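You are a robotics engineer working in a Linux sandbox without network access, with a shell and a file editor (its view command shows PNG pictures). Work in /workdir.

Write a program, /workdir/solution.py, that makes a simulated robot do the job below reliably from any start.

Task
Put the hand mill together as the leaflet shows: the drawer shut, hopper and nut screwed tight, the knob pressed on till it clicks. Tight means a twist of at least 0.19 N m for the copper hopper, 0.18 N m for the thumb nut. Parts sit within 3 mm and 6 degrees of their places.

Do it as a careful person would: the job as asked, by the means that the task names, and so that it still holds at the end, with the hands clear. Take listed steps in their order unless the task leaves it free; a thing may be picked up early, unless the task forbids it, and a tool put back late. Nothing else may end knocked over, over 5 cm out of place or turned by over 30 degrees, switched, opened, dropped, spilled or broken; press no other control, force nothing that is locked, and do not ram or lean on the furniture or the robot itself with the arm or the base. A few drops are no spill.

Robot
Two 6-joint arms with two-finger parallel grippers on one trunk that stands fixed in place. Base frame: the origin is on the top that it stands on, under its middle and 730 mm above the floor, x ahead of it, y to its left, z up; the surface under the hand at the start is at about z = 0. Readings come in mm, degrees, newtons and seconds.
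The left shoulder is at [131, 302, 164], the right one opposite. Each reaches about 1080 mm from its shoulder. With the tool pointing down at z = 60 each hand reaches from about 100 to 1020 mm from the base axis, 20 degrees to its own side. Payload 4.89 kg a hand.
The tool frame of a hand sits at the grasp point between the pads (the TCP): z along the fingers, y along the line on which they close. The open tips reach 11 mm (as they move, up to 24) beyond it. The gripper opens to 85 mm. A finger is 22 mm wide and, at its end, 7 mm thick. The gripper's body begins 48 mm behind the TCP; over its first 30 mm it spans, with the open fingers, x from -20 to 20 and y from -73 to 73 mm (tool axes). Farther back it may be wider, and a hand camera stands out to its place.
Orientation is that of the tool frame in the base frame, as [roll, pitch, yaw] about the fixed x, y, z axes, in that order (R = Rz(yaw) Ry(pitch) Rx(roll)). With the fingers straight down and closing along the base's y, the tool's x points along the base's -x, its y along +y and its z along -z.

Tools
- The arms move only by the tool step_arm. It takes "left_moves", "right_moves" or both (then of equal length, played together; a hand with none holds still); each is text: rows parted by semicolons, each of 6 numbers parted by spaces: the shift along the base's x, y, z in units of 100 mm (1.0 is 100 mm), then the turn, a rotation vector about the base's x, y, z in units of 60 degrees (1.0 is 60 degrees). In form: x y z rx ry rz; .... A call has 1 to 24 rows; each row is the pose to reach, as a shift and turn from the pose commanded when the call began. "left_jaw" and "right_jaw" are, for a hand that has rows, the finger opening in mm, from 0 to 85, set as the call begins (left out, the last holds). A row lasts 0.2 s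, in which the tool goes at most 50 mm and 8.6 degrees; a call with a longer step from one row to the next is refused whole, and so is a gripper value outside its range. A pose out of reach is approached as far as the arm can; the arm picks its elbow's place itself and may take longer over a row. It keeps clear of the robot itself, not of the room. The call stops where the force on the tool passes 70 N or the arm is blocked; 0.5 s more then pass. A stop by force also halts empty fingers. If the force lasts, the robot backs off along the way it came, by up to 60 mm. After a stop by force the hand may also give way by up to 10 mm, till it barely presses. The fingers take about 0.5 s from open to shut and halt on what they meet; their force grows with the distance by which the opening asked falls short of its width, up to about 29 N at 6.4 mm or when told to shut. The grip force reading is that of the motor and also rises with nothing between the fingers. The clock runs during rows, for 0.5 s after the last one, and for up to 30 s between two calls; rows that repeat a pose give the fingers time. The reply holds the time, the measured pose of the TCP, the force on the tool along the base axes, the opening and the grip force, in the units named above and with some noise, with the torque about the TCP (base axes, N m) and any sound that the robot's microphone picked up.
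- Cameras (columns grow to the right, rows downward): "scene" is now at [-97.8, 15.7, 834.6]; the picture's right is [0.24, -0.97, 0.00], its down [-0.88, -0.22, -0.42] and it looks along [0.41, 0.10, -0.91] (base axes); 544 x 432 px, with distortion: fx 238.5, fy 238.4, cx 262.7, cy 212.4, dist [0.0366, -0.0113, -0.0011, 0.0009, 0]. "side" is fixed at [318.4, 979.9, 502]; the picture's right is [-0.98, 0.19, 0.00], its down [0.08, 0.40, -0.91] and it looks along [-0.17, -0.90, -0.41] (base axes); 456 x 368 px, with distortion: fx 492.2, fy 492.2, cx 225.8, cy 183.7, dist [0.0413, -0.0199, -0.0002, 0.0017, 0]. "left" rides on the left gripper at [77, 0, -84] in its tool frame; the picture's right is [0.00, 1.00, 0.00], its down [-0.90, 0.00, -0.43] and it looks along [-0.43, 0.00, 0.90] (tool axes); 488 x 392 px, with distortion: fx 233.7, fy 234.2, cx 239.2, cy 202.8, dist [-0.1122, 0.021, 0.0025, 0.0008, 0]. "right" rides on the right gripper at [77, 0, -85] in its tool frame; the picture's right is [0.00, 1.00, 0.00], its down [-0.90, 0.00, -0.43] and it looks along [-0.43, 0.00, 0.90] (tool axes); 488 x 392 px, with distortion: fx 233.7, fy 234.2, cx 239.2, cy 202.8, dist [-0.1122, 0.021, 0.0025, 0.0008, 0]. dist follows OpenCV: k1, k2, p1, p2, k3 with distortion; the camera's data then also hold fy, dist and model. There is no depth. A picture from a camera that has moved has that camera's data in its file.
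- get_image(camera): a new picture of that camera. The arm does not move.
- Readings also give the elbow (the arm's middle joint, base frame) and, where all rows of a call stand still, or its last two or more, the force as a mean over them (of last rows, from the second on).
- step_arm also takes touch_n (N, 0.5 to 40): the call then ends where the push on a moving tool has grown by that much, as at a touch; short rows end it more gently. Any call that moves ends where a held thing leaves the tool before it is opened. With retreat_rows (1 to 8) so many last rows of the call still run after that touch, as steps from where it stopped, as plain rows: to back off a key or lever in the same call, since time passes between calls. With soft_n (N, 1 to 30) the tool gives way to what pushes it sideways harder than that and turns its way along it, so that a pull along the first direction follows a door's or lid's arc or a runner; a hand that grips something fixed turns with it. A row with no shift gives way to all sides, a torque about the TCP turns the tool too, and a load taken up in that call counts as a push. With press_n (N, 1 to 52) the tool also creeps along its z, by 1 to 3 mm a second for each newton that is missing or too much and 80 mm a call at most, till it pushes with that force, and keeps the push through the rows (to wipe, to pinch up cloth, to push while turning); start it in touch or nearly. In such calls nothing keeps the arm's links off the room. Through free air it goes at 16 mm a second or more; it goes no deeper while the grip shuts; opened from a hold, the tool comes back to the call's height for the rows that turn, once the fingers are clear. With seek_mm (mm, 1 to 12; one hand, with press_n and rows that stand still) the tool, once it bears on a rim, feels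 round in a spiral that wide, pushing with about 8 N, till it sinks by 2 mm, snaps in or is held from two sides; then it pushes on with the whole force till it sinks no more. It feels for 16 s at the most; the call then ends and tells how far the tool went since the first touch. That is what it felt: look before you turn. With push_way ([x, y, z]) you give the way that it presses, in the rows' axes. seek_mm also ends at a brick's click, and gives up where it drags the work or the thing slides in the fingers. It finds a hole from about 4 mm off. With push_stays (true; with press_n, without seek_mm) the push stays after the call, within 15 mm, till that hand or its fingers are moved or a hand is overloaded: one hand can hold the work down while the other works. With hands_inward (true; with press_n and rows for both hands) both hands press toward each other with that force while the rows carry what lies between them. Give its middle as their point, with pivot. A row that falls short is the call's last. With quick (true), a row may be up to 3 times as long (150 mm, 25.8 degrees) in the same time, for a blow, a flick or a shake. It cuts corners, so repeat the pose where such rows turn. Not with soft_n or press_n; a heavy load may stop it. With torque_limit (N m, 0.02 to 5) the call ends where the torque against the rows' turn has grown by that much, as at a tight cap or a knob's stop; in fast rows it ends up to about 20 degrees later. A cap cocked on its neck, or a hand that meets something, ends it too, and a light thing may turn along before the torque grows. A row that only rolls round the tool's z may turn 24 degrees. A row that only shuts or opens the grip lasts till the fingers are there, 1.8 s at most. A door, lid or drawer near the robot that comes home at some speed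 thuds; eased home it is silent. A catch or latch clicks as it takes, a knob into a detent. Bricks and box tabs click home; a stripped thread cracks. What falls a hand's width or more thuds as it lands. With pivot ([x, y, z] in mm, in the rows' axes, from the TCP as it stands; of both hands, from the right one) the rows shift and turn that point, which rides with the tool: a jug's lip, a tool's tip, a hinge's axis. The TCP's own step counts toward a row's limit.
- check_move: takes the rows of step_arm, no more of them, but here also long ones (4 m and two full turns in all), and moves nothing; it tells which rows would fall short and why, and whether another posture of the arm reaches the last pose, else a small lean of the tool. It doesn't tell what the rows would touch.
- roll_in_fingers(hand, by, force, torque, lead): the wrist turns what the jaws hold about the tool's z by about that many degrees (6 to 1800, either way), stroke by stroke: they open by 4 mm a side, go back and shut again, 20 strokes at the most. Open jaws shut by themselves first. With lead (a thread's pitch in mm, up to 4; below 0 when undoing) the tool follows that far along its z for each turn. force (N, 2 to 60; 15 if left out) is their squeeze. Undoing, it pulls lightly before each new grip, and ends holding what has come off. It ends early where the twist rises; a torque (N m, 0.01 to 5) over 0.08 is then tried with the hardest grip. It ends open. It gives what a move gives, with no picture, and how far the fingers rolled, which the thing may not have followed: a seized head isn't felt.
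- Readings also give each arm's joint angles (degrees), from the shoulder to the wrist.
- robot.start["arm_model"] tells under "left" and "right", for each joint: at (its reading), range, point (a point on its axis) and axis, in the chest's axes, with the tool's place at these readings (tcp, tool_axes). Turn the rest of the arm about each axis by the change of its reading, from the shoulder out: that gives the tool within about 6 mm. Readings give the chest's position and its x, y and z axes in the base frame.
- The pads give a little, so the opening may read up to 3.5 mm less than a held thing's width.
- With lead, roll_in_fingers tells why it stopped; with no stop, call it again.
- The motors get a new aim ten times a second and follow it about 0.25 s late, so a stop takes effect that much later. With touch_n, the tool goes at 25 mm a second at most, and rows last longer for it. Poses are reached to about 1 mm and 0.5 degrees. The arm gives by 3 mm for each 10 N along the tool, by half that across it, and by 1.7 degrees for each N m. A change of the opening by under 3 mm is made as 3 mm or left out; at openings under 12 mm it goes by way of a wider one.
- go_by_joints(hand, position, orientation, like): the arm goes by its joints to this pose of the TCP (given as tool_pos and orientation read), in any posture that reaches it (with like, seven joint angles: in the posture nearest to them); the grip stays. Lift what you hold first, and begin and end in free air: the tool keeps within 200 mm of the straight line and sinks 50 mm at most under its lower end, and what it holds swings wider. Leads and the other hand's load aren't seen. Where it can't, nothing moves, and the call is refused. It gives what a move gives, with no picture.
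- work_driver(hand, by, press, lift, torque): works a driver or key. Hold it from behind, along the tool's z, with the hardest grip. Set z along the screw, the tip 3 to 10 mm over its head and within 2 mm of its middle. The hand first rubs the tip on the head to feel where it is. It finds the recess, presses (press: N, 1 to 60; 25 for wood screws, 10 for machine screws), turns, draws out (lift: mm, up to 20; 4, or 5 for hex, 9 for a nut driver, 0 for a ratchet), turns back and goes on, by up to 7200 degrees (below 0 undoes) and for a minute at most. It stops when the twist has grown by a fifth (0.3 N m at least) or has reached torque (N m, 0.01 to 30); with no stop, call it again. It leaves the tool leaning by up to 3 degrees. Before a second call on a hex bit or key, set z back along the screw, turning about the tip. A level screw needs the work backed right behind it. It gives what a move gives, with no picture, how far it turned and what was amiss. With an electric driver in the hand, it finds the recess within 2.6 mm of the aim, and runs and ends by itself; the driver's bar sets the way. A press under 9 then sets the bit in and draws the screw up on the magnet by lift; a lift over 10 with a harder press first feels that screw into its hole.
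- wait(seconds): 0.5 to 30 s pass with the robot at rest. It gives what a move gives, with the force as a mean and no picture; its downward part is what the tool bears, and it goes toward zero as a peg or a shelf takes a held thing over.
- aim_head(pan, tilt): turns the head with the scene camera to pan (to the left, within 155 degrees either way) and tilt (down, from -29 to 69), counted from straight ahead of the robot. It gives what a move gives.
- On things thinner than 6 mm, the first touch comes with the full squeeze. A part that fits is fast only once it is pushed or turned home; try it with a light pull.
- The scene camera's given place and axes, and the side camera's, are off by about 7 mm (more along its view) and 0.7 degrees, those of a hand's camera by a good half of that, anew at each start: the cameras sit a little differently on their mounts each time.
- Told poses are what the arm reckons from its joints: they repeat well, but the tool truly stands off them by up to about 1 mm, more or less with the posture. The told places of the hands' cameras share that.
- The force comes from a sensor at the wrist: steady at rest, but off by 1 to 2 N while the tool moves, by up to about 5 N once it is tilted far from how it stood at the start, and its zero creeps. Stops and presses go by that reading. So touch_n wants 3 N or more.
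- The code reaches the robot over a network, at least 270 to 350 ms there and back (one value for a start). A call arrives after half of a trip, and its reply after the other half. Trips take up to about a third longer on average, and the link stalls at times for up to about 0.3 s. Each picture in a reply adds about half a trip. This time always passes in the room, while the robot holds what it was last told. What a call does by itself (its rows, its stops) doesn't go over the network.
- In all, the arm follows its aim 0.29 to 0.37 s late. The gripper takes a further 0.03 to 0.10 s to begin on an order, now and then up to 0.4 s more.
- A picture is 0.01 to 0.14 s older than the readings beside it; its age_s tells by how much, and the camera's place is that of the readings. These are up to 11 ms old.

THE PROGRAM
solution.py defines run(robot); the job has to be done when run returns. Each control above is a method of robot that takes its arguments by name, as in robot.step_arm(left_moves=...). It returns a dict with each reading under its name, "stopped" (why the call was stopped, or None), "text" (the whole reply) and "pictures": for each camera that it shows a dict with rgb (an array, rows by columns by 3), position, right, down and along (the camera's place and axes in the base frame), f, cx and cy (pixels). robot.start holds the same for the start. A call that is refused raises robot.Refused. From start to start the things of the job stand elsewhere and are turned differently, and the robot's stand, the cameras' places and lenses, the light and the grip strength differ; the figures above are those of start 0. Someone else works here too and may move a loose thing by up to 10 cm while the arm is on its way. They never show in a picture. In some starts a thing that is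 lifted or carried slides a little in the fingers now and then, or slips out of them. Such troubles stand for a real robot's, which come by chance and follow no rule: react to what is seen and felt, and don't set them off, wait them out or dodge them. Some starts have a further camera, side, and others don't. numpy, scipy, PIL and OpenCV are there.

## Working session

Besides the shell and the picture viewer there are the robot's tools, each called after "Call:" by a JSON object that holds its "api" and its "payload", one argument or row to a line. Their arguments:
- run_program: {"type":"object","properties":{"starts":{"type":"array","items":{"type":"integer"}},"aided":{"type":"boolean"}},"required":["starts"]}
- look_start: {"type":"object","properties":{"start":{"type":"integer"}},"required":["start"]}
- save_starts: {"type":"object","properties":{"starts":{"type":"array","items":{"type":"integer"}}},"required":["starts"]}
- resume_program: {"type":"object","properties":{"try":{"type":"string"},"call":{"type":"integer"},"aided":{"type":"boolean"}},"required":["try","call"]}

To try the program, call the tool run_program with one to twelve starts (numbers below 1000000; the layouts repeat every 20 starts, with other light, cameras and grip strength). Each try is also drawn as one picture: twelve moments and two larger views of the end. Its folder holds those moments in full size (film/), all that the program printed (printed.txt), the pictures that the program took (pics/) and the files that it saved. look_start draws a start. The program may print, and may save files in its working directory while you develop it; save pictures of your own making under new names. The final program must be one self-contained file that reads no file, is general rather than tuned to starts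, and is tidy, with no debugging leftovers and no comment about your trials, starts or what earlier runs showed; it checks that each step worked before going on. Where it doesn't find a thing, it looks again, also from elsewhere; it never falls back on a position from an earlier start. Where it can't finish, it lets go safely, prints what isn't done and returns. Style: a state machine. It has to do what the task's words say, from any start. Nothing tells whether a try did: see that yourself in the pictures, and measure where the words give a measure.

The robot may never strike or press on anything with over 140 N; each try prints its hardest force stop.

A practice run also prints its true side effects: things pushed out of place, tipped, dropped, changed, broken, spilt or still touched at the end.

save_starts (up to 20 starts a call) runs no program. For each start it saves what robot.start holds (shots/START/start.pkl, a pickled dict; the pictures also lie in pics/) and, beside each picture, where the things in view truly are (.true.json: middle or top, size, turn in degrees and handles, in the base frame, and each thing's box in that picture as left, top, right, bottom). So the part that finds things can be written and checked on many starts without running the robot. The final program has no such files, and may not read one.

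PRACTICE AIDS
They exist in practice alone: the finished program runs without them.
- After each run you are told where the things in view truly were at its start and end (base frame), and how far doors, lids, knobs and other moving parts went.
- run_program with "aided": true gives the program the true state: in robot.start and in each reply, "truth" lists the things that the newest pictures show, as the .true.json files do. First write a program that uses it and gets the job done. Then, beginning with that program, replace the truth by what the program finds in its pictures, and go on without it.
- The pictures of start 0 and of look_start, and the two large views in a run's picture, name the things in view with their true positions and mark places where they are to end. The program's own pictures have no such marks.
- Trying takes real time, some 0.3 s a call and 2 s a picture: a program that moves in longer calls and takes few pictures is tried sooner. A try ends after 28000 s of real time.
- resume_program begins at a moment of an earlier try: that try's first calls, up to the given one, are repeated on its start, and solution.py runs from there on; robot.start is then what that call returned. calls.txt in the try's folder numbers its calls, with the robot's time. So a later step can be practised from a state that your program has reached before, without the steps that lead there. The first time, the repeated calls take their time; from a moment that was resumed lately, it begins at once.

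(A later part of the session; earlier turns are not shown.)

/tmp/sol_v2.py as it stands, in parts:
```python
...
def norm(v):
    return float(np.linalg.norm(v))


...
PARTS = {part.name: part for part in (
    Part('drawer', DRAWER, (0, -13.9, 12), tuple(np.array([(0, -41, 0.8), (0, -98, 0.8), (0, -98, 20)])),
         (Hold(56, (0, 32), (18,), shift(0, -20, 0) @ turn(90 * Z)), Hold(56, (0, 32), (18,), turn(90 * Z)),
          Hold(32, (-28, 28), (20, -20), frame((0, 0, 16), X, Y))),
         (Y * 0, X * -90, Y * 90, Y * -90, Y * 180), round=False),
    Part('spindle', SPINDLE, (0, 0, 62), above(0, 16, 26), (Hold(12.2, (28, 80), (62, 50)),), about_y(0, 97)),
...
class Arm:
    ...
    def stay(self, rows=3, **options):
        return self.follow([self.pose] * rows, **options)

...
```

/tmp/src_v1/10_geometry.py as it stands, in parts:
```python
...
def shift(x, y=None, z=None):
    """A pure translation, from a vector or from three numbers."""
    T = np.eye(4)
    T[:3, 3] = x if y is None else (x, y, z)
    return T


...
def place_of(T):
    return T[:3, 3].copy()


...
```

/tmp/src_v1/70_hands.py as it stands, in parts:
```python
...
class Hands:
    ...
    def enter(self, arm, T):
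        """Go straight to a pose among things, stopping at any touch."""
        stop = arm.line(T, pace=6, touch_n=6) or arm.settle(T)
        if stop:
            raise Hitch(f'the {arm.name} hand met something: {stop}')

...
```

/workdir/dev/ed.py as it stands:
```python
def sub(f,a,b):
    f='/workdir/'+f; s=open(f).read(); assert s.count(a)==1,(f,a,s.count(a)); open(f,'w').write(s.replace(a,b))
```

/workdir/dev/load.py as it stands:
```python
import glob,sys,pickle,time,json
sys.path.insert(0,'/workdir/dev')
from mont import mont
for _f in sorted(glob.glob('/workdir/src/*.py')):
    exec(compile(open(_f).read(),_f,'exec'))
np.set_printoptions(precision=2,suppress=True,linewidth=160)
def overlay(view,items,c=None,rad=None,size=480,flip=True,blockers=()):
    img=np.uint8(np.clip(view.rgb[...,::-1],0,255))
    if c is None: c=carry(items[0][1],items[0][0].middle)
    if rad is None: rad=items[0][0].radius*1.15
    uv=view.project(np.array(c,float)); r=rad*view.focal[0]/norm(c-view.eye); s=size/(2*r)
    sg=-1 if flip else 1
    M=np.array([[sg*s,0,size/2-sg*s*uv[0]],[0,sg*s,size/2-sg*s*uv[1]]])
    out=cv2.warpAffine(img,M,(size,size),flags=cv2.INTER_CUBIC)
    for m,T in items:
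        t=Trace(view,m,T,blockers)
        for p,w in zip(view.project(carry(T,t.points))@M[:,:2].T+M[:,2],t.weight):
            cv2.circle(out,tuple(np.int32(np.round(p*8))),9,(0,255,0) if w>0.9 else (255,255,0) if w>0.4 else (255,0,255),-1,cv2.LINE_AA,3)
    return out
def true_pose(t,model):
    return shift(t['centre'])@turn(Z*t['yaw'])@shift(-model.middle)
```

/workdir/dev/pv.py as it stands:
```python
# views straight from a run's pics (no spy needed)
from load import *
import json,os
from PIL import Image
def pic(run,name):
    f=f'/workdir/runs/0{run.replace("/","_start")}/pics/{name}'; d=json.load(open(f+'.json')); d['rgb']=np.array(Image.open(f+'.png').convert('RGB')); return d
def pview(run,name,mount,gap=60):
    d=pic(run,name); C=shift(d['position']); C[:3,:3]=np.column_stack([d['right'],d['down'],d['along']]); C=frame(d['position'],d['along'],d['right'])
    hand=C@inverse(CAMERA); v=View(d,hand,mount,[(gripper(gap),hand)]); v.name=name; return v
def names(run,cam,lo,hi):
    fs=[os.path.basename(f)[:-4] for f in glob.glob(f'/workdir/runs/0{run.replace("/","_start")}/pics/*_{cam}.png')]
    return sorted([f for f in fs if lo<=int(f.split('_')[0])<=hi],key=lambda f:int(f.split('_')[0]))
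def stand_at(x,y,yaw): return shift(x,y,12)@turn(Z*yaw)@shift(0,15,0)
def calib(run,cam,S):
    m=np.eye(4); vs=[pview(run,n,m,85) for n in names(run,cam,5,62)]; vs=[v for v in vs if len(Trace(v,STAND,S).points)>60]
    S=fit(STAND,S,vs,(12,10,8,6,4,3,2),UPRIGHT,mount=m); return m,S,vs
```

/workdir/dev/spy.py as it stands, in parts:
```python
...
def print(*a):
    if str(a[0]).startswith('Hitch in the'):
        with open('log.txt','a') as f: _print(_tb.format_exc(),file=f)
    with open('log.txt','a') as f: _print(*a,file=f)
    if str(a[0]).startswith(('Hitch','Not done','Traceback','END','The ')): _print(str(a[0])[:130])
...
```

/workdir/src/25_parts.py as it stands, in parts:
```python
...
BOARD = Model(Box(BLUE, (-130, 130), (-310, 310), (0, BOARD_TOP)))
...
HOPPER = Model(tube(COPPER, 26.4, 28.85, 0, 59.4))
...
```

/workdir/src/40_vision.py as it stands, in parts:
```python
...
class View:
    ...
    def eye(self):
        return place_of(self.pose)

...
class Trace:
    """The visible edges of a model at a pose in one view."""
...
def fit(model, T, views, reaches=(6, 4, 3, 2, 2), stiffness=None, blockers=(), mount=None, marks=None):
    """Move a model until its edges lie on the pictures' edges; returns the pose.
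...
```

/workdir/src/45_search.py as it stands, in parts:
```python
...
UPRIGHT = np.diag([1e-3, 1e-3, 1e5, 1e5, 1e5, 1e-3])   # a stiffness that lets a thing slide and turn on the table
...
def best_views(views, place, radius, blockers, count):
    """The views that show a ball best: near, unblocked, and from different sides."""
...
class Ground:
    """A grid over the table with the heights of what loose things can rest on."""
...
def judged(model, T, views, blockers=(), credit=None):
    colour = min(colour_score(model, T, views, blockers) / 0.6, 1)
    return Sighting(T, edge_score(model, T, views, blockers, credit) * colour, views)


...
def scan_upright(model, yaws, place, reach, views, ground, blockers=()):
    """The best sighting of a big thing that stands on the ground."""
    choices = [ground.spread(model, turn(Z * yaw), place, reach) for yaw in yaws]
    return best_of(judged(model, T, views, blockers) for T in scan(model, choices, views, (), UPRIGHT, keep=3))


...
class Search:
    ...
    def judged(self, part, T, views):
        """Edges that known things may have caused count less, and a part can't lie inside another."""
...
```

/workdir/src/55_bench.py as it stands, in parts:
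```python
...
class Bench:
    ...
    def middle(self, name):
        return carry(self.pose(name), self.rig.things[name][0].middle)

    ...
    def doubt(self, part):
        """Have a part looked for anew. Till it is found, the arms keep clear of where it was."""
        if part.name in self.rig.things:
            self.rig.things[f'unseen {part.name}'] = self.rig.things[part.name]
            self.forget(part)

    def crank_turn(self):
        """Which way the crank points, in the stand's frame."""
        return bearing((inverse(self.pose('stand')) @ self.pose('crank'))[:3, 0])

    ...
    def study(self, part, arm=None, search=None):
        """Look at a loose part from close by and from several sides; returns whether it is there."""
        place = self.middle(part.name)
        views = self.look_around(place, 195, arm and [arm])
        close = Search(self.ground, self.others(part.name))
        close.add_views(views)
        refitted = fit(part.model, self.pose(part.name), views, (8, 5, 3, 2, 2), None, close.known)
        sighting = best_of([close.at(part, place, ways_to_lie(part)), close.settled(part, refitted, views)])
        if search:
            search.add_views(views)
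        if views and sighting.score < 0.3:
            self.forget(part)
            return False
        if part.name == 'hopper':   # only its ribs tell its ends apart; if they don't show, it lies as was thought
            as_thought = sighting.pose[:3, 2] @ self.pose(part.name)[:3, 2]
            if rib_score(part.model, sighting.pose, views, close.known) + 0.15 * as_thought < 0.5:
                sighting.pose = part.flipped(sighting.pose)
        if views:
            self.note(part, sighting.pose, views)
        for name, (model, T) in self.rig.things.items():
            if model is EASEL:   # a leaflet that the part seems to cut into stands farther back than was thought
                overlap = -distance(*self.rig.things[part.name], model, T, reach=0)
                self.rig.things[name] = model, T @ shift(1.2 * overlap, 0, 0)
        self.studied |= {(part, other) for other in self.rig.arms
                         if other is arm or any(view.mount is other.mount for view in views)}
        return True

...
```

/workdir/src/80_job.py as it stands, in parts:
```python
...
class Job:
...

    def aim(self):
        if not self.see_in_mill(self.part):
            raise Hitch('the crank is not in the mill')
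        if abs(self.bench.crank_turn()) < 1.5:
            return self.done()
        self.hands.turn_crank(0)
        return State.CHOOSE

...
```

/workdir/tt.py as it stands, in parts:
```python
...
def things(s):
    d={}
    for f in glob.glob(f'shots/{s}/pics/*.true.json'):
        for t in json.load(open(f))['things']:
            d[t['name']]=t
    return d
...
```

View /tmp/a.png

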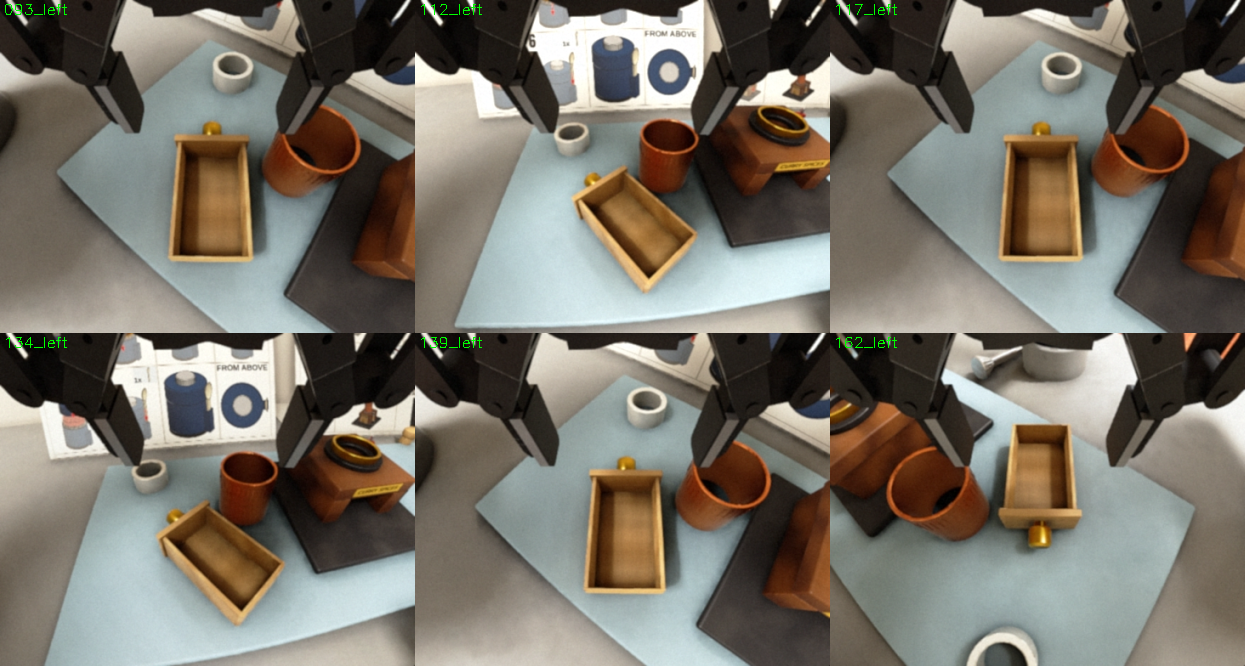

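```bash
cd /workdir/dev; export OMP_NUM_THREADS=1 OPENBLAS_NUM_THREADS=1; python3 - <<'E'
from pv import *
run='59/134'; m,S,vs=calib(run,'left',stand_at(250,-50,-90)); g=Ground((-100,-600),(700,600),[(BOARD,shift(250,-50,0))])
for lo,hi in ((5,40),(93,114),(158,188)):
    vs=[pview(run,n,m,80) for n in names(run,'left',lo,hi)]; vs=best_views(vs,np.array([290,100,40.]),40,[],3)
    s=scan_upright(HOPPER,[0],np.array([290,100,0.]),90,vs,g); print(lo,hi,place_of(s.pose).round(1),'%.2f'%s.score)
E
cd ..; for d in runs/058_start* runs/050_start*; do echo -n "$(basename $d): "; awk '/\[AIM crank\]/{f=1} /\[TAKE knob\]/{f=0} f' $d/log.txt | grep -c "AIM crank" | tr '\n' ' '; grep -E "note crank.*yaw" $d/log.txt | tail -1 | grep -o "yaw [-0-9.]*" | tr '\n' ' '; grep -E "note knob.*seated" $d/log.txt | tail -1 | grep -o "seated off [0-9.]*"; done
```

```text
5 40 [316.2 103.4  12. ] 0.72
93 114 [264.1  73.4  12. ] 0.76
158 188 [264.4  73.5  12. ] 0.80
058_start106: 3 yaw 0.2 seated off 1.1
058_start107: 3 yaw -0.9 seated off 1.3
058_start108: 2 yaw 0.7 seated off 0.6
058_start118: 3 yaw 0.4 seated off 0.5
058_start17: 2 yaw -0.0 seated off 0.9
058_start39: 3 yaw -0.1 seated off 0.8
050_start53: 3 yaw -0.2 050_start54: 3 yaw 0.3 seated off 0.6
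050_start57: 2 yaw -0.1 seated off 0.6
050_start60: 3 yaw -0.4 seated off 0.6
050_start61: 3 yaw 0.4 seated off 1.5
050_start62: 3 yaw -0.4 seated off 2.0
050_start66: 0 yaw 0.7 050_start67: 3 yaw -0.3 seated off 0.6
050_start68: 2 yaw -0.4 seated off 0.6
050_start72: 0 yaw 0.1 050_start75: 2 yaw -0.2 seated off 1.2
050_start85: 3 yaw -0.9 seated off 1.5
```

```bash
cd /workdir/dev; export OMP_NUM_THREADS=1 OPENBLAS_NUM_THREADS=1; python3 - <<'E'
from ed import sub
sub('src/55_bench.py','''    def crank_turn(self):
''','''    def doubt_around(self, place, reach):
        """Have the loose parts near a place looked for anew."""
        for part in PARTS.values():
            if part.name in self.rig.things.keys() - self.seated and norm(self.middle(part.name) - place) < reach:
                self.doubt(part)

    def crank_turn(self):
''')
sub('src/70_hands.py','''            return False
        self.enter(arm, T)
        arm.stay(2, jaw=0)
''','''            return False
        try:
            self.enter(arm, T)
        except Hitch:
            bench.doubt_around(place_of(T), 170)   # a neighbour may have been moved into the way
            raise
        arm.stay(2, jaw=0)
''')
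sub('src/80_job.py',"        if abs(self.bench.crank_turn()) < 1.5:\n","        if abs(self.bench.crank_turn()) < 0.6 + 0.15 * self.tries:\n")
sub('src/80_job.py','''    def aim(self):
''','''    def aim(self):
        """The knob magnifies any turn of the crank, so it is aimed finely, and less so with each try."""
''')
E
cd ..; ./go - 0 "job.steps and job.steps[0][1]=='spindle'"
```

```text
(no output)
```

Call:
{"api": "run_program", "payload": {
  "starts": [134],
  "aided": true
}}

```text
start 134: the program ran to its end; ended at 314 s after 119 calls; force stops 0; side effects: none; picture: runs/060_start134/film.png
truly, at the start (base frame, mm): hand mill stand middle [250.0, -50.0, 50.0], turned -90.0 degrees; spice drawer middle [200.0, 123.0, 30.0], turned 126.0 degrees; cone spindle middle [44.0, -67.0, 10.0], turned 88.0 degrees; grinding ring middle [326.0, 186.0, 24.0], turned -45.0 degrees; hopper lid middle [262.0, -264.0, 21.0], turned -4.0 degrees; setting collar middle [268.0, -365.0, 14.0], turned -167.0 degrees; mill crank middle [397.0, -197.0, 11.0], turned -88.0 degrees; mill brush middle [190.0, -318.0, 51.0], turned -90.0 degrees; copper hopper middle [316.0, 103.0, 42.0], turned -180.0 degrees; thumb nut middle [111.0, -180.0, 15.0], turned 29.0 degrees; crank knob middle [379.0, -310.0, 28.0], turned 37.0 degrees; lunch jar leaflet middle [527.0, 170.0, 133.0], turned -90.0 degrees; hand mill leaflet middle [522.0, -296.0, 133.0], turned -92.0 degrees; blue board middle [250.0, -50.0, 6.0], turned -90.0 degrees
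truly, at the end (base frame, mm): hand mill stand middle [250.0, -50.0, 50.0], turned -90.0 degrees; spice drawer middle [247.0, -50.0, 42.0], turned -90.0 degrees; cone spindle middle [44.0, -67.0, 10.0], turned 88.0 degrees; grinding ring middle [326.0, 186.0, 24.0], turned -45.0 degrees; hopper lid middle [262.0, -264.0, 21.0], turned -4.0 degrees; setting collar middle [268.0, -365.0, 14.0], turned -167.0 degrees; mill crank middle [397.0, -197.0, 11.0], turned -88.0 degrees; mill brush middle [190.0, -318.0, 51.0], turned -90.0 degrees; copper hopper middle [316.0, 103.0, 42.0], turned -180.0 degrees; thumb nut middle [111.0, -180.0, 15.0], turned 29.0 degrees; crank knob middle [379.0, -310.0, 28.0], turned 37.0 degrees; blue board middle [250.0, -50.0, 6.0], turned -90.0 degrees; lunch jar leaflet middle [527.0, 170.0, 133.0], turned -90.0 degrees; hand mill leaflet middle [522.0, -296.0, 133.0], turned -92.0 degrees
END #119 t 314 cpu 54
```

```bash
cd /workdir/dev; export OMP_NUM_THREADS=1 OPENBLAS_NUM_THREADS=1; python3 - <<'E'
from pv import *
run='59/134'; M={c:calib(run,c,stand_at(250,-50,-90))[0] for c in ('left','right')}
for c in M:
    for n in names(run,c,20,95):
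        v=pview(run,n,M[c],85); row=[]
        for p in ((316,103,12),(264,73.5,12)):
            T=shift(*p); k=len(Trace(v,HOPPER,T).points)
            row.append('%.2f'%judged(HOPPER,fit(HOPPER,T,[v],(4,2),UPRIGHT),[v]).score if k>20 else '  - ')
        if row!=['  - ']*2: print(n,'old',row[0],'new',row[1],'camera',v.eye.round())
E
cd ..; ls runs/060_start134/state_*; grep -n -E "^\[|Done" runs/060_start134/log.txt | head; sed -n 84,94p runs/059_start134/calls.txt; diff <(cut -d' ' -f1,4 runs/059_start134/calls.txt | head -95) <(cut -d' ' -f1,4 runs/060_start134/calls.txt | head -95) | head -5
```

```text
020_left old 0.79 new 0.00 camera [288. -33. 283.]
023_left old 0.73 new 0.00 camera [224.  96. 231.]
025_left old 0.67 new 0.06 camera [116. -57. 243.]
028_left old 0.75 new 0.01 camera [245. -97. 283.]
032_left old 0.73 new 0.00 camera [ 292. -125.  273.]
093_left old 0.01 new 0.70 camera [157.  91. 185.]
043_right old   -  new 0.00 camera [  49. -158.  322.]
048_right old 0.79 new 0.00 camera [290. -77. 293.]
051_right old 0.63 new 0.05 camera [ 217. -211.  236.]
053_right old 0.67 new 0.05 camera [100. -47. 250.]
056_right old 0.72 new 0.02 camera [244.  -0. 293.]
060_right old 0.75 new 0.00 camera [285.  20. 285.]
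076_right old   -  new 0.00 camera [  37. -187.  199.]
078_right old   -  new 0.05 camera [ 133. -232.  206.]
086_right old   -  new 0.12 camera [ 23. -56. 207.]
089_right old   -  new 0.00 camera [  82. -179.  168.]
runs/060_start134/state_0.pkl
runs/060_start134/state_119.pkl
runs/060_start134/state_67.pkl
runs/060_start134/state_99.pkl
1:[SURVEY None] #0 t 0 cpu 0
20:Done: find everything
21:[TAKE drawer] #67 t 197 cpu 50
26:[SET drawer] #77 t 223 cpu 51
32:[CHECK drawer] #98 t 267 cpu 52
35:Done: put the drawer in
36:[SHUT drawer] #99 t 267 cpu 52
47:Done: shut the drawer
84 247.4 s step_arm
85 247.8 s get_image
86 252.7 s step_arm
87 253.0 s get_image
88 257.9 s step_arm
89 258.2 s get_image
90 271.6 s step_arm
91 272.0 s get_image
92 272.7 s check_move
93 275.2 s step_arm
94 280.4 s step_arm
64,65c64,65
< 64 step_arm
< 65 get_image
---
> 64 get_image
```

```bash
cd /workdir; md5sum solution.py /tmp/sol_v2.py dev/sol_v2.py.txt; ls; ls src dev
```

```text
d1461deeb7bca25aa9e3a460d3fdef64  solution.py
24cbc7b95e11c8733b009d4af49fd588  /tmp/sol_v2.py
24cbc7b95e11c8733b009d4af49fd588  dev/sol_v2.py.txt
dev
go
pics
runs
shots
solution.py
src
start0
tt.py
dev:
aid.py
ba.py
base.py
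build.py
c1.pkl
c2.pkl
const9.py
data.py
drop.py
dry.py
ed.py
exp.py
fake.py
feat.pkl
flip.py
geo.py
ld.py
lg.sh
lint.py
load.py
log.txt
m9.pkl
m9_1.6.pkl
m9_1.pkl
mix.py
mk.py
mont.py
o1
o2
probe.py
pv.py
rests.py
scenes1.pkl
scenes2.pkl
scenes9.pkl
sf.py
shapefit.py
sol_v1.py.txt
sol_v2.py.txt
spy.py
src_v1
st.py
store.pkl
store_old.pkl
stress.py
stress2.py
t1.py
t10.py
t11.py
t12.py
t13.py
t14.py
t15.py
t16.py
t17.py
t18.py
t19.py
t1b.py
t2.py
t20.py
t21.py
t22.py
t23.py
t24.py
t25.py
t26.py
t27.py
t3.py
t30.py
t31.py
t32.py
t33.py
t34.py
t35.py
t36.py
t37.py
t38.py
t39.py
t4.py
t40.py
t41.py
t42.py
t43.py
t44.py
t45.py
t46.py
t47.py
t48.py
t49.py
t5.py
t50.py
t51.py
t52.py
t53.py
t55.py
t56.py
t57.py
t58.py
t59.py
t6.py
t60.py
t61.py
t62.py
t7.py
t8.py
t9.py
timing.py
why.py
x1.py
x2.py

src:
10_geometry.py
20_shapes.py
25_parts.py
30_robot.py
40_vision.py
45_search.py
50_motion.py
55_bench.py
60_grasps.py
70_hands.py
80_job.py
```

```bash
cd /workdir; cat go; cat dev/build.py; python3 dev/build.py; diff /tmp/sol_v2.py solution.py; wc solution.py; ls runs | tail -30
```

```text
#!/bin/bash
# go [RUN/START N [stop-expr]] : build with the spy, optionally resuming a saved state
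cd /workdir; : > /tmp/res.py
if [ -n "$1" ] && [ "$1" != - ]; then echo "RESUME='/workdir/runs/0${1/\//_start}/state_$2.pkl'" > /tmp/res.py; cat /tmp/res.py; fi
if [ -n "$3" ]; then echo "STOP=lambda job: $3" >> /tmp/res.py; fi
python3 dev/build.py dev/spy.py /tmp/res.py $EXTRA
# build.py [extra files]: src/*.py (+ extras) -> solution.py
import glob,sys
parts=[open(f).read().strip('\n') for f in sorted(glob.glob('/workdir/src/*.py'))+sys.argv[1:]]
open('/workdir/solution.py','w').write('\n\n\n'.join(parts)+'\n')
1508a1509,1514
>     def doubt_around(self, place, reach):
>         """Have the loose parts near a place looked for anew."""
>         for part in PARTS.values():
>             if part.name in self.rig.things.keys() - self.seated and norm(self.middle(part.name) - place) < reach:
>                 self.doubt(part)
> 
2278c2284,2288
<         self.enter(arm, T)
---
>         try:
>             self.enter(arm, T)
>         except Hitch:
>             bench.doubt_around(place_of(T), 170)   # a neighbour may have been moved into the way
>             raise
2723a2734
>         """The knob magnifies any turn of the crank, so it is aimed finely, and less so with each try."""
2726c2737
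<         if abs(self.bench.crank_turn()) < 1.5:
---
>         if abs(self.bench.crank_turn()) < 0.6 + 0.15 * self.tries:
  2834  17856 143156 solution.py
055_start103
055_start104
055_start106
055_start107
055_start108
055_start113
055_start114
055_start116
055_start118
056_start106
057_start106
058_start106
058_start107
058_start108
058_start118
058_start17
058_start39
059_start122
059_start125
059_start126
059_start128
059_start129
059_start130
059_start131
059_start132
059_start134
059_start135
059_start136
059_start137
060_start134
```

```bash
cd /workdir; cat src/70_hands.py
```

```text
# ======================================================================================
# Handling: taking, setting in, pushing, screwing and pressing.
# ======================================================================================

class Hands:
    ARRIVED = 3.0   # a part that stops short by less is in
    HOPS = [0 * Z] + [0.8 * heading(a) for a in range(0, 360, 90)] + [1.5 * heading(a) for a in range(45, 405, 60)]

    def __init__(self, bench, planner):
        self.bench, self.rig, self.planner = bench, bench.rig, planner

    # ---- Small moves ----

    def go(self, arm, T, jaw=None):
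        self.rig.employ(arm)
        self.rig.travel(arm, T, jaw)

    def enter(self, arm, T):
        """Go straight to a pose among things, stopping at any touch."""
        stop = arm.line(T, pace=6, touch_n=6) or arm.settle(T)
        if stop:
            raise Hitch(f'the {arm.name} hand met something: {stop}')

    def feel(self, arm, T, way, beyond=2.0, force=4):
        """Go slowly along a way to a pose and a little beyond; returns how far short of it the hand stopped."""
        arm.line(shift(way * beyond) @ T, pace=1.5, touch_n=force)
        return float((place_of(T) - place_of(arm.pose)) @ way)

    def withdraw(self, arm):
        """Bring a hand from among things into free air, and straight up if no better way is known."""
        if self.rig.arm_room(arm, arm.posture)[0] < -2:
            clear = self.planner.way_out(arm, arm.pose, arm.gap, arm.load)
            if clear is None:
                arm.line(shift(0, 0, 70) @ arm.pose @ shift(0, 0, -30 * (not arm.load)), pace=6, touch_n=15)
            else:
                arm.line(clear, pace=12)

    def let_go(self, arm, seated=False):
        load, arm.load = arm.load, None
        self.bench.note(load.part, arm.pose @ load.hold, seated=seated)
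        self.planner.near = {load.part.name}
        arm.stay(2, jaw=load.width + Planner.RELEASE)
        self.withdraw(arm)

    # ---- Taking and setting down ----

    def take(self, taking):
        """Grip and lift a part; returns False, with the hand still clear, if the plan proves not to hold."""
        arm, load, bench = taking.arm, taking.load, self.bench
        part, T = load.part, taking.pose
        self.go(arm, taking.clear, taking.opening)
        before = bench.pose(part.name)
        if part.name not in bench.seated and not bench.refit(part, arm.look()):
            return False
        change = without_spin(part, bench.pose(part.name), before) @ inverse(before)
        moved, turned = apart(change @ T, T)
        T, lifted = change @ T, change @ taking.lifted
        if moved > 4 or turned > 8 or not arm.manages(sampled([T, lifted], 25)):
            return False
        try:
            self.enter(arm, T)
        except Hitch:
            bench.doubt_around(place_of(T), 170)   # a neighbour may have been moved into the way
            raise
        arm.stay(2, jaw=0)
        if not -4 < arm.gap - load.width < 2.5:
            arm.stay(2, jaw=taking.opening)
            raise Hitch(f'the fingers did not close on the {part.name}')
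        seated, arm.load = part.name in bench.seated, load
        bench.forget(part)
        stop = arm.line(lifted, pace=10, **({'touch_n': 9} if seated else {}))
        if stop:
            arm.line(T, pace=4, touch_n=4)
            self.let_go(arm, seated)
            raise Hitch(f'the {part.name} could not be lifted: {stop}')
        return True

    def bring(self, arm, goals):
        """Carry the load over the cheapest of the goals that `goals()` gives, true to a last look; returns it."""
        bench, load = self.bench, arm.load
        for _ in range(4):
            placing = self.planner.placing(arm, load, goals())
            if placing is None:
                break
            goal, clear = placing
            self.go(arm, clear)
            before = goal.path[-1] @ inverse(load.hold)
            self.enter(arm, before)
            view = arm.look()
            bench.refit_load(arm, view)
            if goal.spin is not None:
                if not bench.refit_mill(arm, [view]):
                    continue
                goal.path = bench.entry(load.part, goal.spin)
            moved, turned = apart(goal.path[-1] @ inverse(load.hold), before)
            if moved < 4 and turned < 5:
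                return goal
            self.withdraw(arm)
        raise Hitch(f'there is no way to set the {load.part.name} down')

    def set_aside(self, arm, goals):
        """Lower the load at one of the goals till it touches, and let go of it there."""
        down, above, _ = (T @ inverse(arm.load.hold) for T in self.bring(arm, lambda: goals).path)
        if not arm.line(above, pace=4, touch_n=4):
            self.feel(arm, down, -Z, beyond=20)
        self.let_go(arm)

    def set_in(self, arm, favourite=None):
        """Bring the load into its seat, feeling for the fit, and let go of it there."""
        part = arm.load.part
        goal = self.bring(arm, lambda: self.planner.seat_goals(part, favourite))
        seat, mouth, above = (T @ inverse(arm.load.hold) for T in goal.path)
        way = unit(place_of(seat) - place_of(mouth))
        arm.settle(above)
        try:
            self.enter(arm, mouth)
            for hop in self.HOPS:
                aim = shift(hop) @ seat
                short = (place_of(aim) - place_of(arm.pose)) @ way
                arm.settle(shift(-way * short) @ aim)
                if self.sink(arm, aim, way):
                    return self.let_go(arm, seated=True)
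                arm.line(shift(-way * 4) @ arm.pose, pace=4)
            raise Hitch(f'the {part.name} does not go in')
        except Hitch:
            if arm.load:
                arm.line(mouth, pace=4) or arm.line(above, pace=8)
            raise

    def sink(self, arm, aim, way):
        """Feel the load down to its seat, coaxing it wherever it catches; returns whether it got there."""
        name, caught = arm.load.part.name, np.inf
        while (short := self.feel(arm, aim, way, beyond=0 if name == 'drawer' else 8)) > self.ARRIVED:
            if short > caught - 2 or name == 'knob':
                return False
            caught = short
            if name == 'crank' and short < 13:
                return self.twist(arm, aim)
            arm.stay(3, press_n=10, seek_mm=3, push_way=list(way))
            across = place_of(arm.pose) - place_of(aim)
            aim = shift(across - way * (across @ way)) @ aim
        if short < -6 and name != 'drawer':
            raise Hitch(f'no seat is felt under the {name}')
        return True

    def twist(self, arm, aim):
        """Turn the crank on the spindle's square under a light push till it drops, then turn it back."""
        axis, top = place_of(aim @ arm.load.hold), arm.pose[2, 3]

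        def turned(angles):
            return [turn_about(axis, Z * a) @ shift(0, 0, arm.pose[2, 3] - aim[2, 3]) @ aim for a in angles]

        for sense in sorted((1, -1), key=lambda sense: arm.strain(turned([45 * sense])[0]) or 99):
            with self.rig.supposing(crank=None):
                free = [self.planner.stroke_fits(arm, turned(np.arange(0, end, 10) * sense), 22) for end in (55, 105)]
            angle = 0
            while free[0] and abs(angle) < (100 if free[1] else 50) and top - arm.pose[2, 3] < 2.5:
                arm.follow(turned(angle + sense * np.arange(2.5, 11, 2.5)), press_n=5, push_way=[0, 0, -1])
                angle += 10 * sense
            dropped = top - arm.pose[2, 3] >= 2.5
            if dropped:
                dropped = self.feel(arm, turn_about(axis, Z * angle) @ aim, -Z) < self.ARRIVED
            arm.line(shift(0, 0, 0.5 if dropped else 2) @ arm.pose)
            arm.follow(turned(np.linspace(angle, 0, abs(angle) // 5 + 2)))
            if dropped or free[1]:
                return dropped
        return False

    def nudge(self, part):
        """Lower closed fingers behind or onto a part that no grip reaches, and move them level from there."""
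        stance = self.planner.nudging(part)
        if stance is None:
            raise Hitch(f'no hand gets to the {part.name}')
        arm, (start, down, *_), (by, drags) = stance.arm, stance.stroke, stance.choice
        self.go(arm, stance.clear, 0)
        self.enter(arm, start)
        self.bench.forget(part)
        drags |= self.feel(arm, down, -Z, beyond=0) > 1
        poses = [arm.pose] * 3 + sampled([arm.pose, shift(by) @ arm.pose], 4.1)
        arm.follow(poses, **({'press_n': 5, 'push_way': [0, 0, -1]} if drags else {'touch_n': 10}))
        self.withdraw(arm)

    # ---- Work on the mill with empty hands ----

    def begin(self, plan, gap, *parts):
        """Go to the stance that `plan()` gives and look at the mill and some parts; returns it, planned anew."""
        stance = plan(None)
        for _ in range(3):
            if stance is None:
                break
            arm, first = stance.arm, stance.stroke[0]
            self.go(arm, stance.clear, max(gap, 60))
            view = arm.look()
            if self.bench.refit_mill(arm, [view]):
                for part in parts:
                    seen_all_round = len(self.bench.proof[part]) > 1
                    if not self.bench.sight_in_mill(part, [view]) and not seen_all_round:
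                        raise Hitch(f'the {part.name} is not to be seen in the mill')
            stance = plan(stance) or plan(None)
            if stance and stance.arm is arm and max(apart(stance.stroke[0], first)) < 6:
                arm.stay(2, jaw=gap)
                return stance
        raise Hitch('no hand gets to the mill for this step')

    def push_drawer(self, force):
        """Push the drawer home by its knob with closed fingers."""
        bench, drawer = self.bench, PARTS['drawer']

        def plan(earlier):
            stand, out = bench.pose('stand'), bench.off_seat(drawer)[0]
            contact = place_of(bench.seat(drawer)) + stand[:3, :3] @ (0, drawer.model.low[1] - 11, 15)
            way = stand[:3, 1]
            strokes = [(lean / 8, [pointing(contact - way * back, bearing(way) + yaw, lean * side)
                                   @ shift(0, 0, -fingertip(0)) for back in (out + 10, out / 2, 2)], (yaw, lean))
                       for yaw, side in ((0, 1), (180, -1)) for lean in (0, 15, 30)]
            with self.rig.supposing(drawer=None):
                return self.planner.stance(*same_as(earlier, strokes, 0))

        stance = self.begin(plan, 0, drawer)
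        arm, way = stance.arm, bench.pose('stand')[:3, 1]
        self.enter(arm, stance.stroke[0])
        arm.line(shift(-way * 4) @ stance.stroke[-1], pace=4, touch_n=force)
        self.feel(arm, stance.stroke[-1], way, beyond=8, force=force)
        arm.line(shift(-way * 8) @ arm.pose, pace=8)
        bench.note(drawer, bench.seat(drawer), seated=True)
        self.withdraw(arm)

    def roll(self, arm, lead, torque):
        """Screw down what is between the fingers; returns how far it went and whether the twist rose to the torque."""
        sunk = 0.0
        for _ in range(3):
            reply = self.rig.call('roll_in_fingers', hand=arm.name, by=1000 if lead < 2 else 600, lead=lead,
                                  torque=torque)
            sunk += reply['fingers rolled'] * lead / 360
            if 'rose to the torque' in reply['text']:
                return sunk, True
        return sunk, False

    def over(self, part, bite, arms=None):
        """A plan for fingers on both sides of a part in the mill, with their tips this far under its top."""
        def plan(earlier):
            place = place_of(self.bench.seat(part)) + Z * (self.bench.off_seat(part)[0] + part.model.high[2] - bite)
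            yaws = [earlier.choice] if earlier else range(0, 360, 15)
            with self.rig.supposing(**{part.name: None}):
                return self.planner.upright_over(place, part.width + 10, yaws, [earlier.arm] if earlier else arms)
        return plan

    def screw(self, part, bite, lead, torque, arms=None):
        """Screw a part tight; returns whether the twist rose. One that jams high up is backed off again."""
        bench = self.bench
        stance = self.begin(self.over(part, bite, arms), part.width + Planner.RELEASE, part)
        arm, high = stance.arm, bench.off_seat(part)[0]
        self.enter(arm, stance.stroke[0])
        sunk, tight = self.roll(arm, lead, torque)
        if tight and high - sunk > 3.5:
            back = min(360 * sunk / lead + 180, 1800)
            self.rig.call('roll_in_fingers', hand=arm.name, by=-back, lead=-lead, force=40)
            tight, sunk = False, 0
        bench.note(part, shift(0, 0, max(high - sunk, 0)) @ bench.seat(part), seated=True)
        arm.stay(2, jaw=part.width + Planner.RELEASE)
        self.withdraw(arm)
        return tight

    def tighten_nut(self, torque):
        """One hand forks the crank, so that the spindle can't turn, while the other screws the nut."""
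        bench, planner, crank = self.bench, self.planner, PARTS['crank']

        def plan(earlier):
            stances = planner.holding(bench.crank_turn())
            return stances and stances[0]

        hold = self.begin(plan, 34, crank)
        holder = hold.arm
        self.enter(holder, hold.stroke[0])
        holder.stay(2, jaw=18)
        try:
            with holder.stationed(holder.pose):
                self.rig.things['holder'] = gripper(18), holder.pose
                return self.screw(PARTS['nut'], 14, 1, torque, [self.rig.other(holder)])
        finally:
            del self.rig.things['holder']
            self.withdraw(self.rig.other(holder))
            self.rig.travel(self.rig.other(holder), self.rig.other(holder).home)
            holder.stay(2, jaw=34)
            holder.line(hold.clear, pace=12)

    def turn_crank(self, direction):
        """Fork the crank from above and lead it round toward a direction, by a quarter turn at most."""
        bench, planner, crank = self.bench, self.planner, PARTS['crank']

        def plan(earlier):
            now = bench.crank_turn()
            by = np.clip(wrapped(direction - now), -95, 95)
            angles = now + np.linspace(0, by + np.sign(by), int(abs(by) / 4) + 2)
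            strokes = [(lean / 5, [planner.fork(angle, 48, lean, side) for angle in angles], (lean, side))
                       for lean in (0, 15) for side in (1, -1)]
            with self.rig.supposing(crank=None):
                return planner.stance(*same_as(earlier, strokes, 32))

        stance = self.begin(plan, 32, crank)
        arm, stand = stance.arm, bench.pose('stand')
        self.enter(arm, stance.stroke[0])
        arm.stay(2, jaw=16)
        stop = arm.follow(stance.stroke[1:], touch_n=12) or arm.settle(stance.stroke[-1])
        turned = wrapped(bearing(place_of(inverse(stand) @ arm.pose)) - bench.crank_turn())
        for name in ('crank', 'knob'):
            if name in bench.seated:
                bench.note(PARTS[name], turn_about(place_of(stand), Z * turned) @ bench.pose(name), seated=True)
        arm.stay(2, jaw=32)
        self.withdraw(arm)
        if stop:
            raise Hitch(f'the crank does not turn: {stop}')

    def press_knob(self):
        """Press on the knob with closed fingers, harder and harder; returns whether it clicked."""
        bench, knob = self.bench, PARTS['knob']

        def plan(earlier):
            top = carry(bench.pose('knob'), Z * (knob.model.high[2] + 4))
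            yaws = [earlier.choice] if earlier else range(0, 360, 15)
            return self.planner.upright_over(top, 0, yaws, earlier and [earlier.arm])

        stance = self.begin(plan, 0, knob)
        arm, top = stance.arm, stance.stroke[0]
        self.enter(arm, top)
        sounds = len(self.rig.heard)
        if self.feel(arm, shift(0, 0, -4) @ top, -Z, beyond=6) > -5:
            for force in (12, 20, 28, 36, 44, 52):
                if not self.clicked(sounds):
                    arm.stay(8, press_n=force)
        arm.line(shift(0, 0, 15) @ arm.pose, pace=3)
        self.withdraw(arm)
        return self.clicked(sounds)

    def clicked(self, since):
        return any('snap' in sound or 'click' in sound for sound in self.rig.heard[since:])


def same_as(earlier, strokes, gap):
    """The arguments of a search for a stance that keeps to an earlier one's arm and choice, if there is one."""
    if earlier is None:
        return strokes, gap, None
    return [stroke for stroke in strokes if stroke[2] == earlier.choice], gap, [earlier.arm]
```

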